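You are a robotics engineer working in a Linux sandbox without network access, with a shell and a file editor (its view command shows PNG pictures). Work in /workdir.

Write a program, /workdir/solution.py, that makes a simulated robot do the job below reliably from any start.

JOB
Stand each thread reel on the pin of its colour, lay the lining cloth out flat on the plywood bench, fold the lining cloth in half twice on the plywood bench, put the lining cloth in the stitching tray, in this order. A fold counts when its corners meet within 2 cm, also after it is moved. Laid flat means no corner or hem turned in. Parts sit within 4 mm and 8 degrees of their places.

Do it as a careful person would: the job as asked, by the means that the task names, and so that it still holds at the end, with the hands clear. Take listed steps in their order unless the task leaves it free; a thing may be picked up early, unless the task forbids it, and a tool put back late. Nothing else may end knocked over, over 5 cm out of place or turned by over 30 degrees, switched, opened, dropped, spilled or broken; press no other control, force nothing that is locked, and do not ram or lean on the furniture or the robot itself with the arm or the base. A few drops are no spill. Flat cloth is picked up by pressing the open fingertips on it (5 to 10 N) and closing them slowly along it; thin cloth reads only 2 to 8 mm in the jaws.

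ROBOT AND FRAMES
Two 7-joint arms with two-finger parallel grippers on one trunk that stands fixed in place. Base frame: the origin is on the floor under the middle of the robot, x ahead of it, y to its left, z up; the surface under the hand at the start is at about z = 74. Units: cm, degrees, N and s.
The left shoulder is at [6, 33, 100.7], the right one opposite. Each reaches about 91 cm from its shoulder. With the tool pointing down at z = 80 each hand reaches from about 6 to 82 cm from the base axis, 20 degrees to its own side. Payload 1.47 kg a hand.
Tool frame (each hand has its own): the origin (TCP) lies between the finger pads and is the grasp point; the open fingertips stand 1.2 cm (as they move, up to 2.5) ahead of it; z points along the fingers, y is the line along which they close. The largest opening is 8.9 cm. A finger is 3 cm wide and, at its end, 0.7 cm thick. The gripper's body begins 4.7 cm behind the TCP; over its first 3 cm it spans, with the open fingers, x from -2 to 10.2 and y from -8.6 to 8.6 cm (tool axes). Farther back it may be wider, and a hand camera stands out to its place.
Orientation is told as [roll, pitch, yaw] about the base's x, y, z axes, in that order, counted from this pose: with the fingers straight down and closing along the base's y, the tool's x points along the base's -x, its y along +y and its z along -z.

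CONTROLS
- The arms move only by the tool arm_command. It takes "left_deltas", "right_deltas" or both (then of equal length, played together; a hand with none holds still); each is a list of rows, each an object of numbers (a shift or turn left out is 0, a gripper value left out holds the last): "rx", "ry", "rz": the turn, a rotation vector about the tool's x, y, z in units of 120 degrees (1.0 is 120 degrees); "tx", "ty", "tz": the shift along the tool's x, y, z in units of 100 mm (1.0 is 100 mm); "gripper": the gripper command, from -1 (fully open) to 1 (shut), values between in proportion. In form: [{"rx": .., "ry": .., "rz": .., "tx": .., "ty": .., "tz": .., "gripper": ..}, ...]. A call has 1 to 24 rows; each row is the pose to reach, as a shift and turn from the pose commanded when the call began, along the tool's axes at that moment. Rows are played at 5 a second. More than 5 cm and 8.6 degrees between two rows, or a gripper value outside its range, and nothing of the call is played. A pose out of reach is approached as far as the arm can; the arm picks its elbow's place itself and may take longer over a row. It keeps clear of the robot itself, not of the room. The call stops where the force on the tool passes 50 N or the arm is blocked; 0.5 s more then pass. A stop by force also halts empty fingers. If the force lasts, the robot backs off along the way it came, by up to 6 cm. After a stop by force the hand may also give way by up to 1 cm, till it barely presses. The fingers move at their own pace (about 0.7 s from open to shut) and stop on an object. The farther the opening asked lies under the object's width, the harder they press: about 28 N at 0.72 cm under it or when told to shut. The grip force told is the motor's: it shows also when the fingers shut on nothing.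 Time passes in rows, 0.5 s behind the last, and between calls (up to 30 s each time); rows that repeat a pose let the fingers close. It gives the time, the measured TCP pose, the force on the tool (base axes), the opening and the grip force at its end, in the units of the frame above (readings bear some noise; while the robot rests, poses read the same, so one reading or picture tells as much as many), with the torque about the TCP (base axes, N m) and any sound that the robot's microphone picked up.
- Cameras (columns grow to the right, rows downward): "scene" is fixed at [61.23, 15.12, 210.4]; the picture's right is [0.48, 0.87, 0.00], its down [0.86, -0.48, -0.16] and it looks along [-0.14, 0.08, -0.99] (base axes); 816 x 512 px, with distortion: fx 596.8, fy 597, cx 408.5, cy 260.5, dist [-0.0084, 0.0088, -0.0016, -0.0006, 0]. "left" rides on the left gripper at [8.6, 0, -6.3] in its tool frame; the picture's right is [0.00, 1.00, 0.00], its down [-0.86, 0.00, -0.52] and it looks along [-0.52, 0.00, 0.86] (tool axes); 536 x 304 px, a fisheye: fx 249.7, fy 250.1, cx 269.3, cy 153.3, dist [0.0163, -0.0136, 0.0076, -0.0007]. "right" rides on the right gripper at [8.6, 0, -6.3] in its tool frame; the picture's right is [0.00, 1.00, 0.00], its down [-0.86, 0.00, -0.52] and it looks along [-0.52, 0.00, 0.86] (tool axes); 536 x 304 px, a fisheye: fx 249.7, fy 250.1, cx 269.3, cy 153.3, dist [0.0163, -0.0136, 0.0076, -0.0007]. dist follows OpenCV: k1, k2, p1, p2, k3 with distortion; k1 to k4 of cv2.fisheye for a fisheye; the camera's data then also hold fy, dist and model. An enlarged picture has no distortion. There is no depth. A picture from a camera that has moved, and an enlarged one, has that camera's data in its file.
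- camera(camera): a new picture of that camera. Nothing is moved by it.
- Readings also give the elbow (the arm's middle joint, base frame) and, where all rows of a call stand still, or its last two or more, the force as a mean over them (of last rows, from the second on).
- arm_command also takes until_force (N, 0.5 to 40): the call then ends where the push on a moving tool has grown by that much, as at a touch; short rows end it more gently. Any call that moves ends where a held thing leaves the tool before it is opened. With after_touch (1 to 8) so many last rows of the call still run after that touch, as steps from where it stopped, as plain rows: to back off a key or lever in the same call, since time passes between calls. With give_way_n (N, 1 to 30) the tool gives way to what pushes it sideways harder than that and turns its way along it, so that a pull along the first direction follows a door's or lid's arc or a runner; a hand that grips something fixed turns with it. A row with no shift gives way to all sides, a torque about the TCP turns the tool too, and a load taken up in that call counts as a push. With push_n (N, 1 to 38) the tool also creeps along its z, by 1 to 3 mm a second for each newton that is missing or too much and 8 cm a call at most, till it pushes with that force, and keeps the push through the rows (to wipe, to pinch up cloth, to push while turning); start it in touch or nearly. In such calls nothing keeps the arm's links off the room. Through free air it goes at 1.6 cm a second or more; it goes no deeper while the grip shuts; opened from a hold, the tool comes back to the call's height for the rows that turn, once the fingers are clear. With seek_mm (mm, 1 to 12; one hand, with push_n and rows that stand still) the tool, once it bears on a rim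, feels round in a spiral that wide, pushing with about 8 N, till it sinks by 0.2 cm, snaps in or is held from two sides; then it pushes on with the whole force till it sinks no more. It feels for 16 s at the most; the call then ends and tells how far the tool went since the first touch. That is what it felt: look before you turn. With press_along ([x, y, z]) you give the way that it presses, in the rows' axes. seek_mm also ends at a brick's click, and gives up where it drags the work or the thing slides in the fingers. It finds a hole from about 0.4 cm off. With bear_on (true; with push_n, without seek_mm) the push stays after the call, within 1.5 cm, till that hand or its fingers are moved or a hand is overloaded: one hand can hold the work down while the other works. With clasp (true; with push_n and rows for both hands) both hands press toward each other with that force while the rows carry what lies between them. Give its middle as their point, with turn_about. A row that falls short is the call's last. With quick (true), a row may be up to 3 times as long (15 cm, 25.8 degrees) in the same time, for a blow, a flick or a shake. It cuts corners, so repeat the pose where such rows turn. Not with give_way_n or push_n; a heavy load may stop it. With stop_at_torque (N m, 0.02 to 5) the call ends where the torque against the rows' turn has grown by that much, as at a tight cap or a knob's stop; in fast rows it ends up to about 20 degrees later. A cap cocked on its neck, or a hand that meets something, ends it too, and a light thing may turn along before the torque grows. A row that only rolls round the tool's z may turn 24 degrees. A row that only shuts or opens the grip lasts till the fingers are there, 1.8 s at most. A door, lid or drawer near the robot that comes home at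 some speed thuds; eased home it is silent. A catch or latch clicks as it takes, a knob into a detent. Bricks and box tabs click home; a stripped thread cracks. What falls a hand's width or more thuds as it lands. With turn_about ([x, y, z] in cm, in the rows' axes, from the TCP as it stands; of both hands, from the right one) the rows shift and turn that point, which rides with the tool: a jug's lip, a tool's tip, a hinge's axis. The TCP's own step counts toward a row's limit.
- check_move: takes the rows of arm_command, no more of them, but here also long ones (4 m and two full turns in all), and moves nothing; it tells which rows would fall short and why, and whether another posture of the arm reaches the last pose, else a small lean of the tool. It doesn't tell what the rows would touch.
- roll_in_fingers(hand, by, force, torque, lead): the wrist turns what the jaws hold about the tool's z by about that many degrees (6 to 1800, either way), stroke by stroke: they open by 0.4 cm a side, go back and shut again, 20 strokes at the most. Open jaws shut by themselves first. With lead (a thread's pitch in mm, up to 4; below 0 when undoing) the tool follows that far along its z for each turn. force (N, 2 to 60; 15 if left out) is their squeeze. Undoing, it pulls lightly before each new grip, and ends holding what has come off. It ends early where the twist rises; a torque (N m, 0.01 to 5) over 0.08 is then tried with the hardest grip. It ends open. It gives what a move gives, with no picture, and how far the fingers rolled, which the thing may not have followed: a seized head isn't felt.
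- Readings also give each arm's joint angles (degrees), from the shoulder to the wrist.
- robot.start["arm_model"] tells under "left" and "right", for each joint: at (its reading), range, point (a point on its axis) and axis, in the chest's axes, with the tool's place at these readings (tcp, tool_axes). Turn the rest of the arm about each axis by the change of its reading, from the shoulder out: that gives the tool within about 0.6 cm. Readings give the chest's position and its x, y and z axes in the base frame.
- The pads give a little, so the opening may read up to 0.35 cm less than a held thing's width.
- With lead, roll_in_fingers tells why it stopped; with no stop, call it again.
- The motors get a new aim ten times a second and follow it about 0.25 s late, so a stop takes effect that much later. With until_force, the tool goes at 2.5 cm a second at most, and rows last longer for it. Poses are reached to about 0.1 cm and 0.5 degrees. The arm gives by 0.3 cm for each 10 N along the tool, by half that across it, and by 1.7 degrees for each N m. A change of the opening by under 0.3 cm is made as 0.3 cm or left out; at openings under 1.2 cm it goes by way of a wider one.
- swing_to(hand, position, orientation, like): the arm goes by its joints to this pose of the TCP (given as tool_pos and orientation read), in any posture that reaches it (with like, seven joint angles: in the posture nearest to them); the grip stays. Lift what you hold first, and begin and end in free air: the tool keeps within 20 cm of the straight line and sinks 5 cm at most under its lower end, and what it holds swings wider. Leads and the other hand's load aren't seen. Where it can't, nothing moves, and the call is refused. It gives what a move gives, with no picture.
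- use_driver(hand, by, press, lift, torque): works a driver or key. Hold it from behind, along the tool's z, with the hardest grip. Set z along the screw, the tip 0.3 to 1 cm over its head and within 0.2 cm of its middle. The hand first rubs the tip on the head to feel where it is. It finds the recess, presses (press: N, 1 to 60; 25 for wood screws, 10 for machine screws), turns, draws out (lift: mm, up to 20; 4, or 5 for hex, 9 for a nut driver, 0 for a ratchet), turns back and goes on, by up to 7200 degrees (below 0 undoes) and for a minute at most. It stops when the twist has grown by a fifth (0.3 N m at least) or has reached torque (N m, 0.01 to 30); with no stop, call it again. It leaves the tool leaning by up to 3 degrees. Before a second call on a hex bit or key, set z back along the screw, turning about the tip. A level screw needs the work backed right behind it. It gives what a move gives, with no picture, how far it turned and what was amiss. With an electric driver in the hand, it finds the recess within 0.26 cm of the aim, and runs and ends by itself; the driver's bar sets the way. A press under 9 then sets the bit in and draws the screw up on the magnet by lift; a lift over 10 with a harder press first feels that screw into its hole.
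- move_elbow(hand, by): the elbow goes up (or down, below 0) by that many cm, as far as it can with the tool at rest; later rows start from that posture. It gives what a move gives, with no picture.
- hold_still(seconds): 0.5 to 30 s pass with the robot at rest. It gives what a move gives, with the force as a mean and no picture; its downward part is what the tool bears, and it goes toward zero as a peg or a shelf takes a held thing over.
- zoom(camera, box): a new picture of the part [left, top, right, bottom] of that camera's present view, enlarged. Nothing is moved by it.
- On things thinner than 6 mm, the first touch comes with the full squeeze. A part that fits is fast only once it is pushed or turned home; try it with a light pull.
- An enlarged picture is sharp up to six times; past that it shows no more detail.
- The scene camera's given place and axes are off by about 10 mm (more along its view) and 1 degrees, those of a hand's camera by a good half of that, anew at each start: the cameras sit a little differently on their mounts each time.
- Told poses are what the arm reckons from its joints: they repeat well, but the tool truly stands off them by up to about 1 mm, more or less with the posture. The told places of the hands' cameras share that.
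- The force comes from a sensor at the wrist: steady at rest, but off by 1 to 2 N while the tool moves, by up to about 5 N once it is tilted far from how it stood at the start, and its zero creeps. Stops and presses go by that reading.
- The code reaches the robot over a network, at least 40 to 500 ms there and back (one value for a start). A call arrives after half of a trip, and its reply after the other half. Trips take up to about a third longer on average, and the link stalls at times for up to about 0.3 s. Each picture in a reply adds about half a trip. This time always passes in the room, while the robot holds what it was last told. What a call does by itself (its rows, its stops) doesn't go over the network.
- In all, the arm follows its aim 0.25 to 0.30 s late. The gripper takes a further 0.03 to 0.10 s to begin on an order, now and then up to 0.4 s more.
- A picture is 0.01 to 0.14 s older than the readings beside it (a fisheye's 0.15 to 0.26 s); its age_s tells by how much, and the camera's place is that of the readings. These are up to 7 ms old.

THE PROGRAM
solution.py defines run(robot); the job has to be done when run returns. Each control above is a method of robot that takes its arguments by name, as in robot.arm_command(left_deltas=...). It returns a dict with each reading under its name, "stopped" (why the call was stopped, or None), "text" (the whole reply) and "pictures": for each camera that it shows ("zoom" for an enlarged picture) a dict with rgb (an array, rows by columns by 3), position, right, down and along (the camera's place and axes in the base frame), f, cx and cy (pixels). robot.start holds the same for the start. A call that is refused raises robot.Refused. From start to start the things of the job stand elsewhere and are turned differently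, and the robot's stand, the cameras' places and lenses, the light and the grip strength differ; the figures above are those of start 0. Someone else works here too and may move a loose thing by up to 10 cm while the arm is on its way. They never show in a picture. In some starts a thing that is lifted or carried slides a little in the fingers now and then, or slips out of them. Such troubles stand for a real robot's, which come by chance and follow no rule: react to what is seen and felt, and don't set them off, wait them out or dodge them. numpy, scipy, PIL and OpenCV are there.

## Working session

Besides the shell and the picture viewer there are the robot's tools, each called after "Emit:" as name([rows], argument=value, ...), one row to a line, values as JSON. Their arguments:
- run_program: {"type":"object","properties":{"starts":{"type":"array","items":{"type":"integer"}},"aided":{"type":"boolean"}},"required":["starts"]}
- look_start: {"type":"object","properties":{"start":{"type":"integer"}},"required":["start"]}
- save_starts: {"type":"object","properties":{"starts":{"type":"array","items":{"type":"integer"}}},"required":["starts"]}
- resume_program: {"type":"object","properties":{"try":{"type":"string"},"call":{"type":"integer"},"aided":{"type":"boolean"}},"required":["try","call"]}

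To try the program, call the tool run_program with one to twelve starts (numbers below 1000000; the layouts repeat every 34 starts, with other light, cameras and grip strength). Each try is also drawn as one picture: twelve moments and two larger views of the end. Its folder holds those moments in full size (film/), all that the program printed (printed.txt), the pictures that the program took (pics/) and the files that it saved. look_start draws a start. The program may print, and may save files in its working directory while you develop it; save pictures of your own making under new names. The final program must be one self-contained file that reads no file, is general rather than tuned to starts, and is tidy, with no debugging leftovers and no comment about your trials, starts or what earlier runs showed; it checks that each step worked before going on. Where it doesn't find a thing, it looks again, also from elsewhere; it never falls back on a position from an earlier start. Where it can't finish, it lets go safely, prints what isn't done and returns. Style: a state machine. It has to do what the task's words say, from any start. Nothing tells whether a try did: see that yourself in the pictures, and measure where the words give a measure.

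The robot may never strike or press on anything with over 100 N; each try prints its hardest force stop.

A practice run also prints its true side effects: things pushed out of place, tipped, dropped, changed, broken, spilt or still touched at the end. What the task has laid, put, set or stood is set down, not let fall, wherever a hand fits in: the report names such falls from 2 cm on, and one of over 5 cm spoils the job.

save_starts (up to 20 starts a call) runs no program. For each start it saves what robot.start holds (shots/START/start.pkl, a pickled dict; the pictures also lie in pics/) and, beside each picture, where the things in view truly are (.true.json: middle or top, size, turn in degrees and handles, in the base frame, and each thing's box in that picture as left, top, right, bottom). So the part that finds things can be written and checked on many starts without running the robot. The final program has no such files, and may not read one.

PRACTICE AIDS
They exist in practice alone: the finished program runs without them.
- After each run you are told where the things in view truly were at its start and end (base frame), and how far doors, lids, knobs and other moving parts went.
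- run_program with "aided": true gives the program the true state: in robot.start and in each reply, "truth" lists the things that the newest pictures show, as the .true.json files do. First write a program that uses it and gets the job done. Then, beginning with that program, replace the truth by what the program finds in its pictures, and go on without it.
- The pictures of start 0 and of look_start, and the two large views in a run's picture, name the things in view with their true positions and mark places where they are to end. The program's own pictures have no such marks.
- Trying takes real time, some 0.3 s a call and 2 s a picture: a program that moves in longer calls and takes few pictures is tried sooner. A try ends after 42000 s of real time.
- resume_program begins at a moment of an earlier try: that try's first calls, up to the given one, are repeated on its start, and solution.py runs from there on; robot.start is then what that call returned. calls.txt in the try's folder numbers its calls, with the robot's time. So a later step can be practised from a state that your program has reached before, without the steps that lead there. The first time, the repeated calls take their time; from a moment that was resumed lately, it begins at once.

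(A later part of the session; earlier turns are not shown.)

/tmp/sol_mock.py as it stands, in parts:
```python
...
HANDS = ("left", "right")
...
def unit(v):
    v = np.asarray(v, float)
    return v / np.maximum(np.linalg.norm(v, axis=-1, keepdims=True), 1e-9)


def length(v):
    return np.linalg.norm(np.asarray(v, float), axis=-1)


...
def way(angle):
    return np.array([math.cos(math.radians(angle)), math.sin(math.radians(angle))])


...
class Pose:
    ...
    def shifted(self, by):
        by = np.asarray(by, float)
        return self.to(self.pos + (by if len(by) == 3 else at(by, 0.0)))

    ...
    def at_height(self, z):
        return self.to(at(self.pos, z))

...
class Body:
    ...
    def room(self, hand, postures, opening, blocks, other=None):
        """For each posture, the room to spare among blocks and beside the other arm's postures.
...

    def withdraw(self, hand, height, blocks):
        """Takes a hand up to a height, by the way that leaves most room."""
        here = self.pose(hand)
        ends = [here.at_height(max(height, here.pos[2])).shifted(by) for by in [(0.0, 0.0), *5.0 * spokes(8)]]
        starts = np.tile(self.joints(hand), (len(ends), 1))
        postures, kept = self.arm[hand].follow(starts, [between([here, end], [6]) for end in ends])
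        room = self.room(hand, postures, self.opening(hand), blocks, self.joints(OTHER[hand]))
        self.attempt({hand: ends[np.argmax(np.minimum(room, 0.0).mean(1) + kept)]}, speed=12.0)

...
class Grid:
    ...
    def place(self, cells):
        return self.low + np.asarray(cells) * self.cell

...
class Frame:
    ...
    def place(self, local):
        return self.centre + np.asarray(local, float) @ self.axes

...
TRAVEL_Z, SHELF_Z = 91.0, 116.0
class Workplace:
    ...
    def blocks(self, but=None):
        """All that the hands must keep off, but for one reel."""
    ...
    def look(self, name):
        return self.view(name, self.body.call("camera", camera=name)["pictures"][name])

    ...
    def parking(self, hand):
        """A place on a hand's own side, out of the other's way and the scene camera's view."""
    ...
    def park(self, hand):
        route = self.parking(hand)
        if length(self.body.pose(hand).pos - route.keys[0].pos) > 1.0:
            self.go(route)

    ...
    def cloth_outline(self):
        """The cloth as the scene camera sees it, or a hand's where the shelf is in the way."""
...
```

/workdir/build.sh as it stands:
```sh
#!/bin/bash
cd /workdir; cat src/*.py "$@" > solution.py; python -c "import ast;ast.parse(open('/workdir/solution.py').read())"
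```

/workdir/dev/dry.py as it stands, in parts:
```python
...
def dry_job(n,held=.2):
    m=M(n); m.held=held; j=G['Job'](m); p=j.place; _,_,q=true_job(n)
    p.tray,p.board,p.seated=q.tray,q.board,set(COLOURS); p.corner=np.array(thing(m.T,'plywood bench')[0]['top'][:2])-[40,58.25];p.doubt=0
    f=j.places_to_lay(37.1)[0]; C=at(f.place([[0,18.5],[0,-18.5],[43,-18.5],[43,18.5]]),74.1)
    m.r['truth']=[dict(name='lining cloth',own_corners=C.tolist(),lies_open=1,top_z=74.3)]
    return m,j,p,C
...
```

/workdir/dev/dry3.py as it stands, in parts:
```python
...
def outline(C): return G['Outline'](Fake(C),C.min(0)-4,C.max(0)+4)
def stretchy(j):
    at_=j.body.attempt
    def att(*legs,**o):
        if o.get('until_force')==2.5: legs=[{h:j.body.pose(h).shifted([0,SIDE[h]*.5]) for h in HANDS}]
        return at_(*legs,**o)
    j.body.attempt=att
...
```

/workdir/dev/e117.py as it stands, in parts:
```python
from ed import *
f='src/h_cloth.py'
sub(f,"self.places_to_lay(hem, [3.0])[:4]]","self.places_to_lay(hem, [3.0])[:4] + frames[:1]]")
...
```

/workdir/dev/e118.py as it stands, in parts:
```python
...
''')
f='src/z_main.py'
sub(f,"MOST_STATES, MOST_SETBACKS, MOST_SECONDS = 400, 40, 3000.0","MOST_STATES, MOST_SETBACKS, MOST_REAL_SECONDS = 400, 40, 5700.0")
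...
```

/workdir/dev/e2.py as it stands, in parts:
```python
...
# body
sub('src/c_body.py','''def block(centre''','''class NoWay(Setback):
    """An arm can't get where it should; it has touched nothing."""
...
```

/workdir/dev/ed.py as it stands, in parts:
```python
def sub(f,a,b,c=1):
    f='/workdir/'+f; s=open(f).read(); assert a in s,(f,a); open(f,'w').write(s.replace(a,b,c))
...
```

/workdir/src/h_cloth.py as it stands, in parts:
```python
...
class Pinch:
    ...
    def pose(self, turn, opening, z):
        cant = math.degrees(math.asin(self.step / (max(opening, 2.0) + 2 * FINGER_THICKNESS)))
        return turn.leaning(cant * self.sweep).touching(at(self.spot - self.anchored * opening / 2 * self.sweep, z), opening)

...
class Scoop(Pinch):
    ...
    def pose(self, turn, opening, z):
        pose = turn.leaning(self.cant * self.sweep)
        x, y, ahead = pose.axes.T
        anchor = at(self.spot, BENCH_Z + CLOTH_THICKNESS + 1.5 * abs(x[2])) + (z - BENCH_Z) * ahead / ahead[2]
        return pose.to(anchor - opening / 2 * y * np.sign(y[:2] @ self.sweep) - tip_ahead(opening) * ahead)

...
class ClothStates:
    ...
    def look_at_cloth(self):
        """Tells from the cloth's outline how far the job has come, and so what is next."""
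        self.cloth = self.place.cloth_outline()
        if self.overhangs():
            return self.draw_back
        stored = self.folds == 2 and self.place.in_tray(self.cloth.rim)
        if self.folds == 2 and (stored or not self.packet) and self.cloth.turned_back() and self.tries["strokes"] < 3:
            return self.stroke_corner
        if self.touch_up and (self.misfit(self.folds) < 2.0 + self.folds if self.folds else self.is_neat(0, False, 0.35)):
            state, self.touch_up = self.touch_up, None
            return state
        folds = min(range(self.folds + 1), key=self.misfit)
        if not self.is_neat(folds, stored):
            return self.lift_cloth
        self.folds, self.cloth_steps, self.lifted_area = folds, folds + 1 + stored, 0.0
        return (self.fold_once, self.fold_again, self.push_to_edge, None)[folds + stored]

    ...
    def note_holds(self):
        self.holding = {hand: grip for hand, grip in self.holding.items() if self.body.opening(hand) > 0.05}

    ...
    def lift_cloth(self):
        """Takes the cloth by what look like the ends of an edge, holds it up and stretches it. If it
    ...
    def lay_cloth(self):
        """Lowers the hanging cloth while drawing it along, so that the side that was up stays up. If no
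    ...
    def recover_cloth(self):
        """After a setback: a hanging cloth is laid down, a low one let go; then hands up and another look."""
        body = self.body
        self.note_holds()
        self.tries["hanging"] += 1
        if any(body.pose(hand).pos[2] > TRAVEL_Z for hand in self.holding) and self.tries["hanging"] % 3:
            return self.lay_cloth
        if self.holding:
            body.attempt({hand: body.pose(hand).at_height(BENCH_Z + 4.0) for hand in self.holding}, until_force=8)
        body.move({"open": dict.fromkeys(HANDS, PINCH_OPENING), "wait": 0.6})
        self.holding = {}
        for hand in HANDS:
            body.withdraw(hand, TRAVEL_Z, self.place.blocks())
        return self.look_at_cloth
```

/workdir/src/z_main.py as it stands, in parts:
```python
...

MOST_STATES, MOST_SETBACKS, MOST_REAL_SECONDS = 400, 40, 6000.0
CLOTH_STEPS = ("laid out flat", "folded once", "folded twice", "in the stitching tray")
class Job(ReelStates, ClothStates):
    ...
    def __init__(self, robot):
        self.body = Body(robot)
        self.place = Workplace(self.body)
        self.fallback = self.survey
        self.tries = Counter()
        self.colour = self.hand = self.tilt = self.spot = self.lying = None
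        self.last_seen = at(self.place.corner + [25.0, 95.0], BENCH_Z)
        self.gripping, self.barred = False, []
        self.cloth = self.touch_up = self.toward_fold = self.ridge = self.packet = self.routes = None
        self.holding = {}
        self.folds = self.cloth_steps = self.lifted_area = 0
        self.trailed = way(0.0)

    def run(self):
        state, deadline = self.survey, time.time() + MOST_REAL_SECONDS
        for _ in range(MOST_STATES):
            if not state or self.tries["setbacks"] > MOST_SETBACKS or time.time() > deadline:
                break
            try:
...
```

View /workdir/runs/115_start304/film.png

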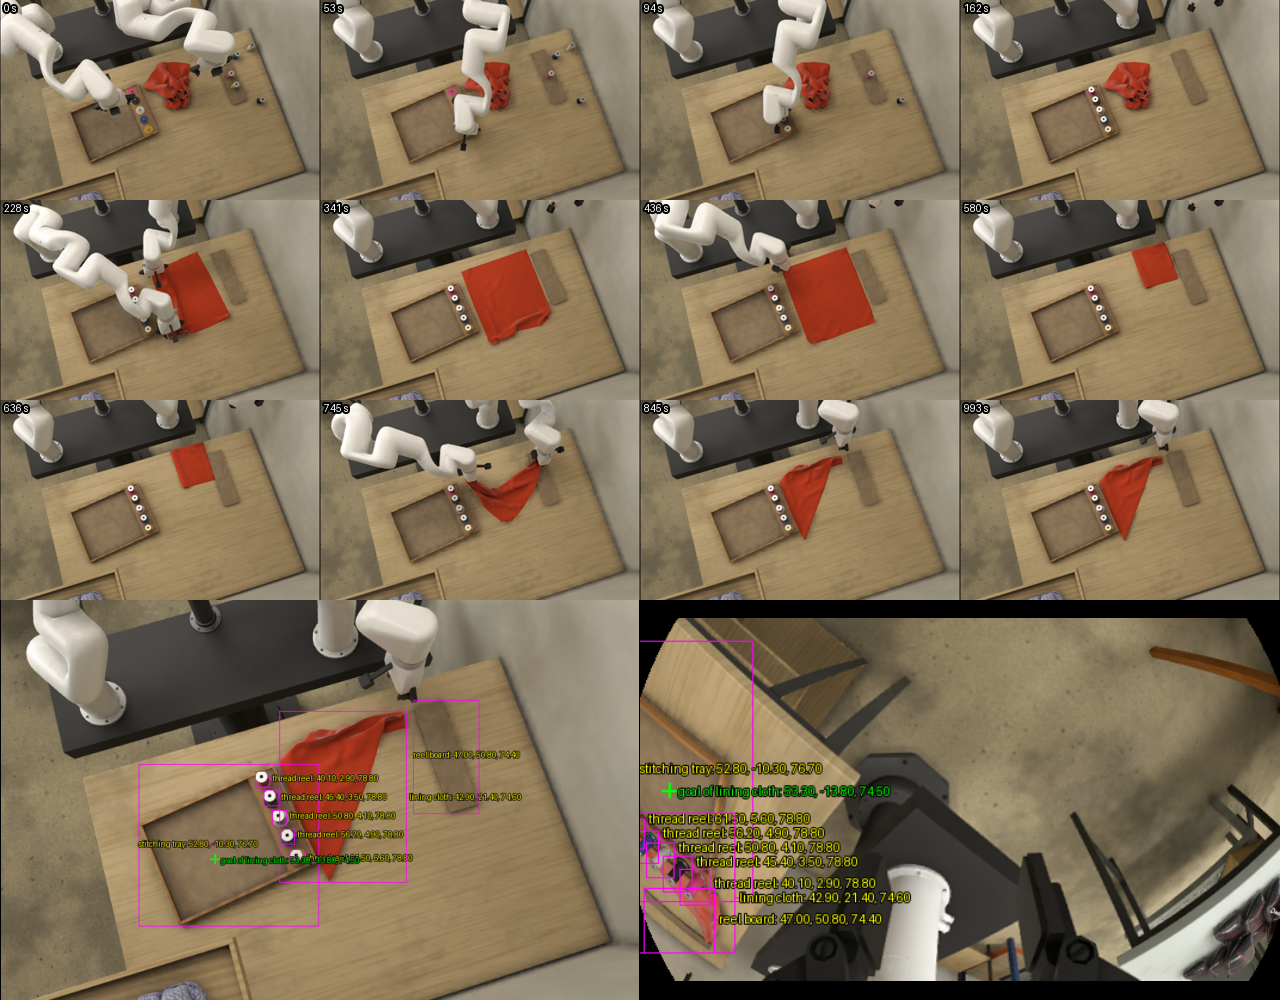

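View /workdir/tmp/a.png

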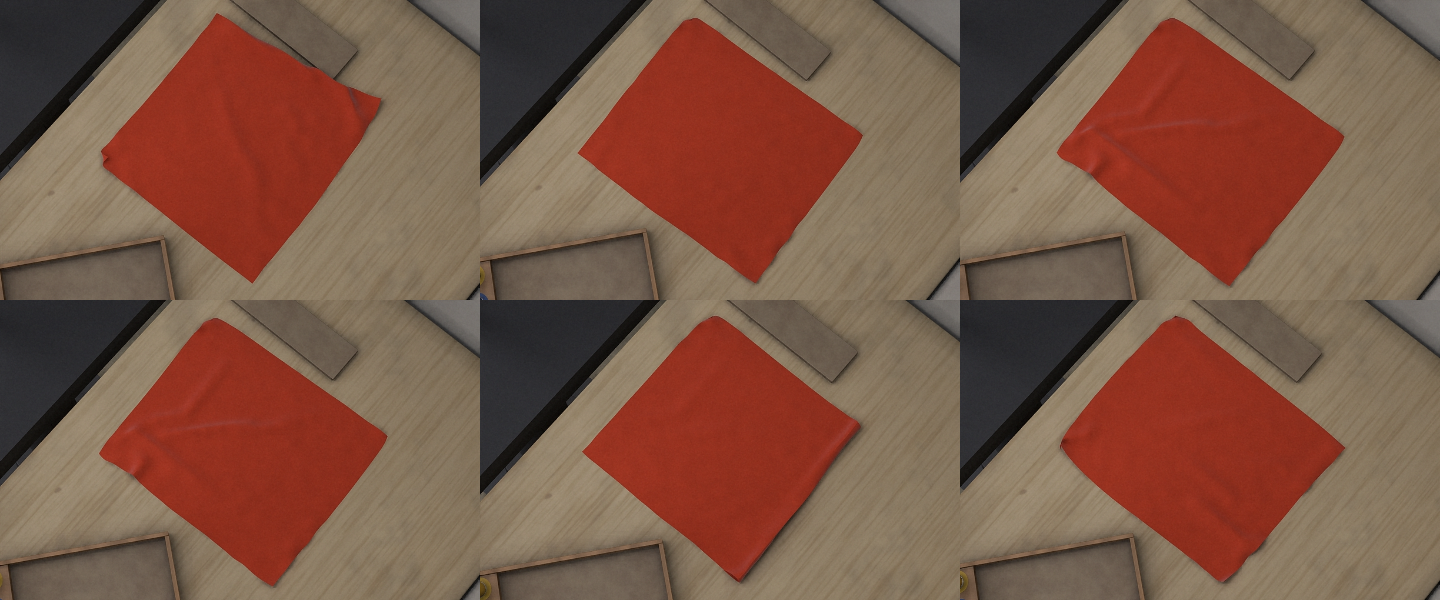

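```bash
cd /workdir/dev; cat > e119.py <<'EOF'
from ed import *
f='src/c_body.py'
sub(f,'''    def withdraw(self, hand, height, blocks):
        """Takes a hand up to a height, by the way that leaves most room."""''','''    def withdraw(self, hand, height, blocks, aside=(0.0, 0.0)):
        """Takes a hand up to a height and perhaps aside, by the way that leaves most room."""''')
sub(f,"here.at_height(max(height, here.pos[2])).shifted(by) for","here.at_height(max(height, here.pos[2])).shifted(aside).shifted(by) for")
f='src/h_cloth.py'
sub(f,'''        self.cloth = self.place.cloth_outline()
''','''        self.cloth = self.place.cloth_outline()
        self.tries["recoveries"] = 0
''')
sub(f,'''then hands up and another look."""
        body = self.body
        self.note_holds()
        self.tries["hanging"] += 1''','''then hands up and another look.
        A hand that can't get to its parking place is eased toward the free room ahead of its shoulder."""
        body = self.body
        self.note_holds()
        self.tries["hanging"] += 1''')
sub(f,'''        self.holding = {}
        for hand in HANDS:
            body.withdraw(hand, TRAVEL_Z, self.place.blocks())
''','''        self.holding = {}
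        self.tries["recoveries"] += 1
        for hand in HANDS:
            body.withdraw(hand, TRAVEL_Z, self.place.blocks())
            here, parked = body.pose(hand).pos, self.place.parking(hand).keys[0].pos
            if self.tries["recoveries"] > 1 and length(here - parked) > 1.0:
                ahead = body.arm[hand].shoulder[:2] + 42.0 * way(0.0)
                body.withdraw(hand, parked[2], self.place.blocks(), 8.0 * unit(ahead - here[:2]))
''')
sub('src/z_main.py','400, 40, 6000.0','400, 40, 30000.0')
EOF
PYTHONPATH=. python e119.py && cat ../src/*.py ../exp/dbg.py > /tmp/sol_mock.py && cat > dry25.py <<'EOF'
from why import *
m,j,p,C0=dry_job(32,.3); stretchy(j); j.cloth=outline(C0[:,:2]); park(p); j.lift_cloth(); j.lay_cloth(); p.park('right')
for k in range(4): s=j.recover_cloth(); print(s.__name__,*[j.body.pose(h).pos.round() for h in HANDS])
p.park('left'); print('MOCK OK')
EOF
SOL=/tmp/sol_mock.py timeout 25 python dry25.py 2>&1 | tail -8 | tee /tmp/r.txt; cd ..; grep -q "MOCK OK" /tmp/r.txt && ./build.sh; python -c "import solution" && diff runs/115_start316/solution.py solution.py
python - <<'EOF'
from PIL import Image,ImageDraw
M=Image.new('RGB',(1920,800))
for i,s in enumerate((313,316,319,322,325,328)):
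    im=Image.open(f'/workdir/runs/115_start{s}/film.png').convert('RGB').crop((0,600,640,1000)); ImageDraw.Draw(im).text((4,4),str(s),fill=(0,255,255)); M.paste(im,(i%3*640,i//3*400))
M.save('/workdir/tmp/a.png')
EOF
```

```text
look_at_cloth [70. 46. 91.] [ 21. -59. 101.]
look_at_cloth [ 63.  42. 101.] [ 21. -59. 101.]
look_at_cloth [ 56.  38. 101.] [ 21. -59. 101.]
look_at_cloth [ 49.  34. 101.] [ 21. -59. 101.]
MOCK OK
540,541c540,541
<     def withdraw(self, hand, height, blocks):
<         """Takes a hand up to a height, by the way that leaves most room."""
---
>     def withdraw(self, hand, height, blocks, aside=(0.0, 0.0)):
>         """Takes a hand up to a height and perhaps aside, by the way that leaves most room."""
543c543
<         ends = [here.at_height(max(height, here.pos[2])).shifted(by) for by in [(0.0, 0.0), *5.0 * spokes(8)]]
---
>         ends = [here.at_height(max(height, here.pos[2])).shifted(aside).shifted(by) for by in [(0.0, 0.0), *5.0 * spokes(8)]]
1961a1962
>         self.tries["recoveries"] = 0
2628c2629,2630
<         """After a setback: a hanging cloth is laid down, a low one let go; then hands up and another look."""
---
>         """After a setback: a hanging cloth is laid down, a low one let go; then hands up and another look.
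>         A hand that can't get to its parking place is eased toward the free room ahead of its shoulder."""
2637a2640
>         self.tries["recoveries"] += 1
2639a2643,2646
>             here, parked = body.pose(hand).pos, self.place.parking(hand).keys[0].pos
>             if self.tries["recoveries"] > 1 and length(here - parked) > 1.0:
>                 ahead = body.arm[hand].shoulder[:2] + 42.0 * way(0.0)
>                 body.withdraw(hand, parked[2], self.place.blocks(), 8.0 * unit(ahead - here[:2]))
2645c2652
< MOST_STATES, MOST_SETBACKS, MOST_REAL_SECONDS = 400, 40, 6000.0
---
> MOST_STATES, MOST_SETBACKS, MOST_REAL_SECONDS = 400, 40, 30000.0
```

View /workdir/tmp/a.png

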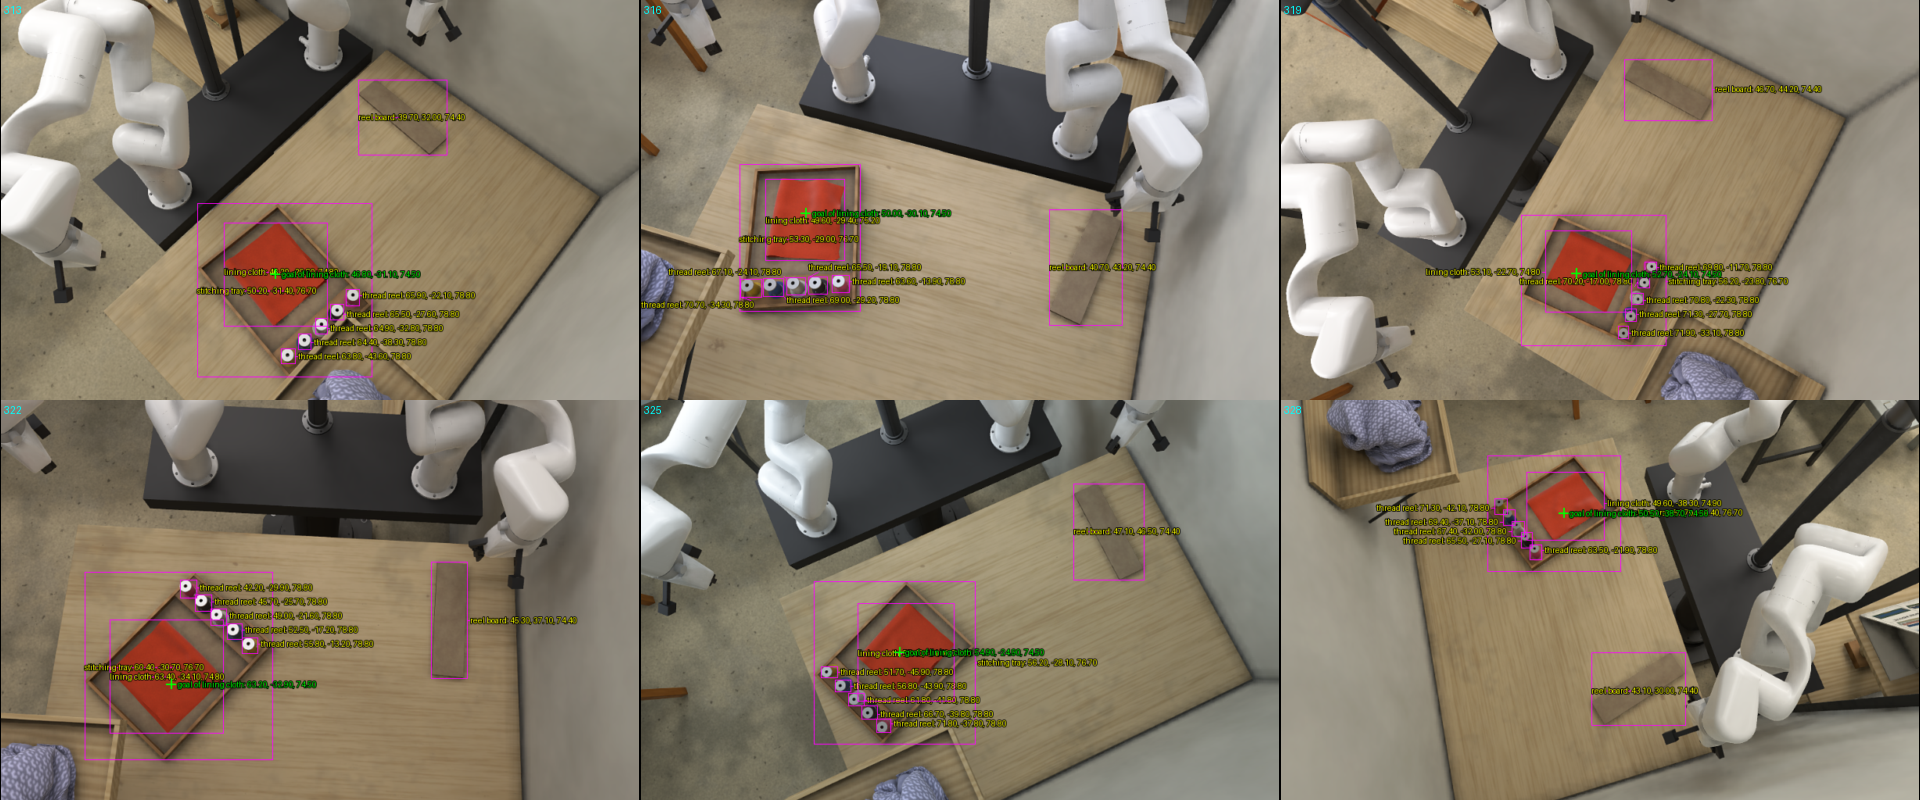

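```bash
cd /workdir; ls -lt | head -60; wc -l solution.py
```

```text
total 200
-rw-r--r--   1 agent agent 146535 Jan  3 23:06 solution.py
drwxr-xr-x   2 agent agent   4096 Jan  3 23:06 dev
drwxr-xr-x   3 agent agent   4096 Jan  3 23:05 tmp
drwxr-xr-x 373 agent agent  12288 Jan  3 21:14 runs
drwxr-xr-x  25 agent agent   4096 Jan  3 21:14 old
drwxr-xr-x   2 agent agent   4096 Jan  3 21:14 src
drwxr-xr-x   2 agent agent   4096 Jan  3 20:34 exp
drwxr-xr-x   2 agent agent   4096 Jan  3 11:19 __pycache__
drwxr-xr-x  42 agent agent   4096 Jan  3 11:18 shots
drwxr-xr-x   2 agent agent   4096 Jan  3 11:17 pics
drwxr-xr-x   3 agent agent   4096 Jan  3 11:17 start0
-rw-r--r--   1 agent agent    176 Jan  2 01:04 log.txt
-rw-r--r--   1 agent agent      0 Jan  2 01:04 joints.jsonl
-rwxr-xr-x   1 agent agent    128 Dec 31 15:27 build.sh
2706 solution.py
```

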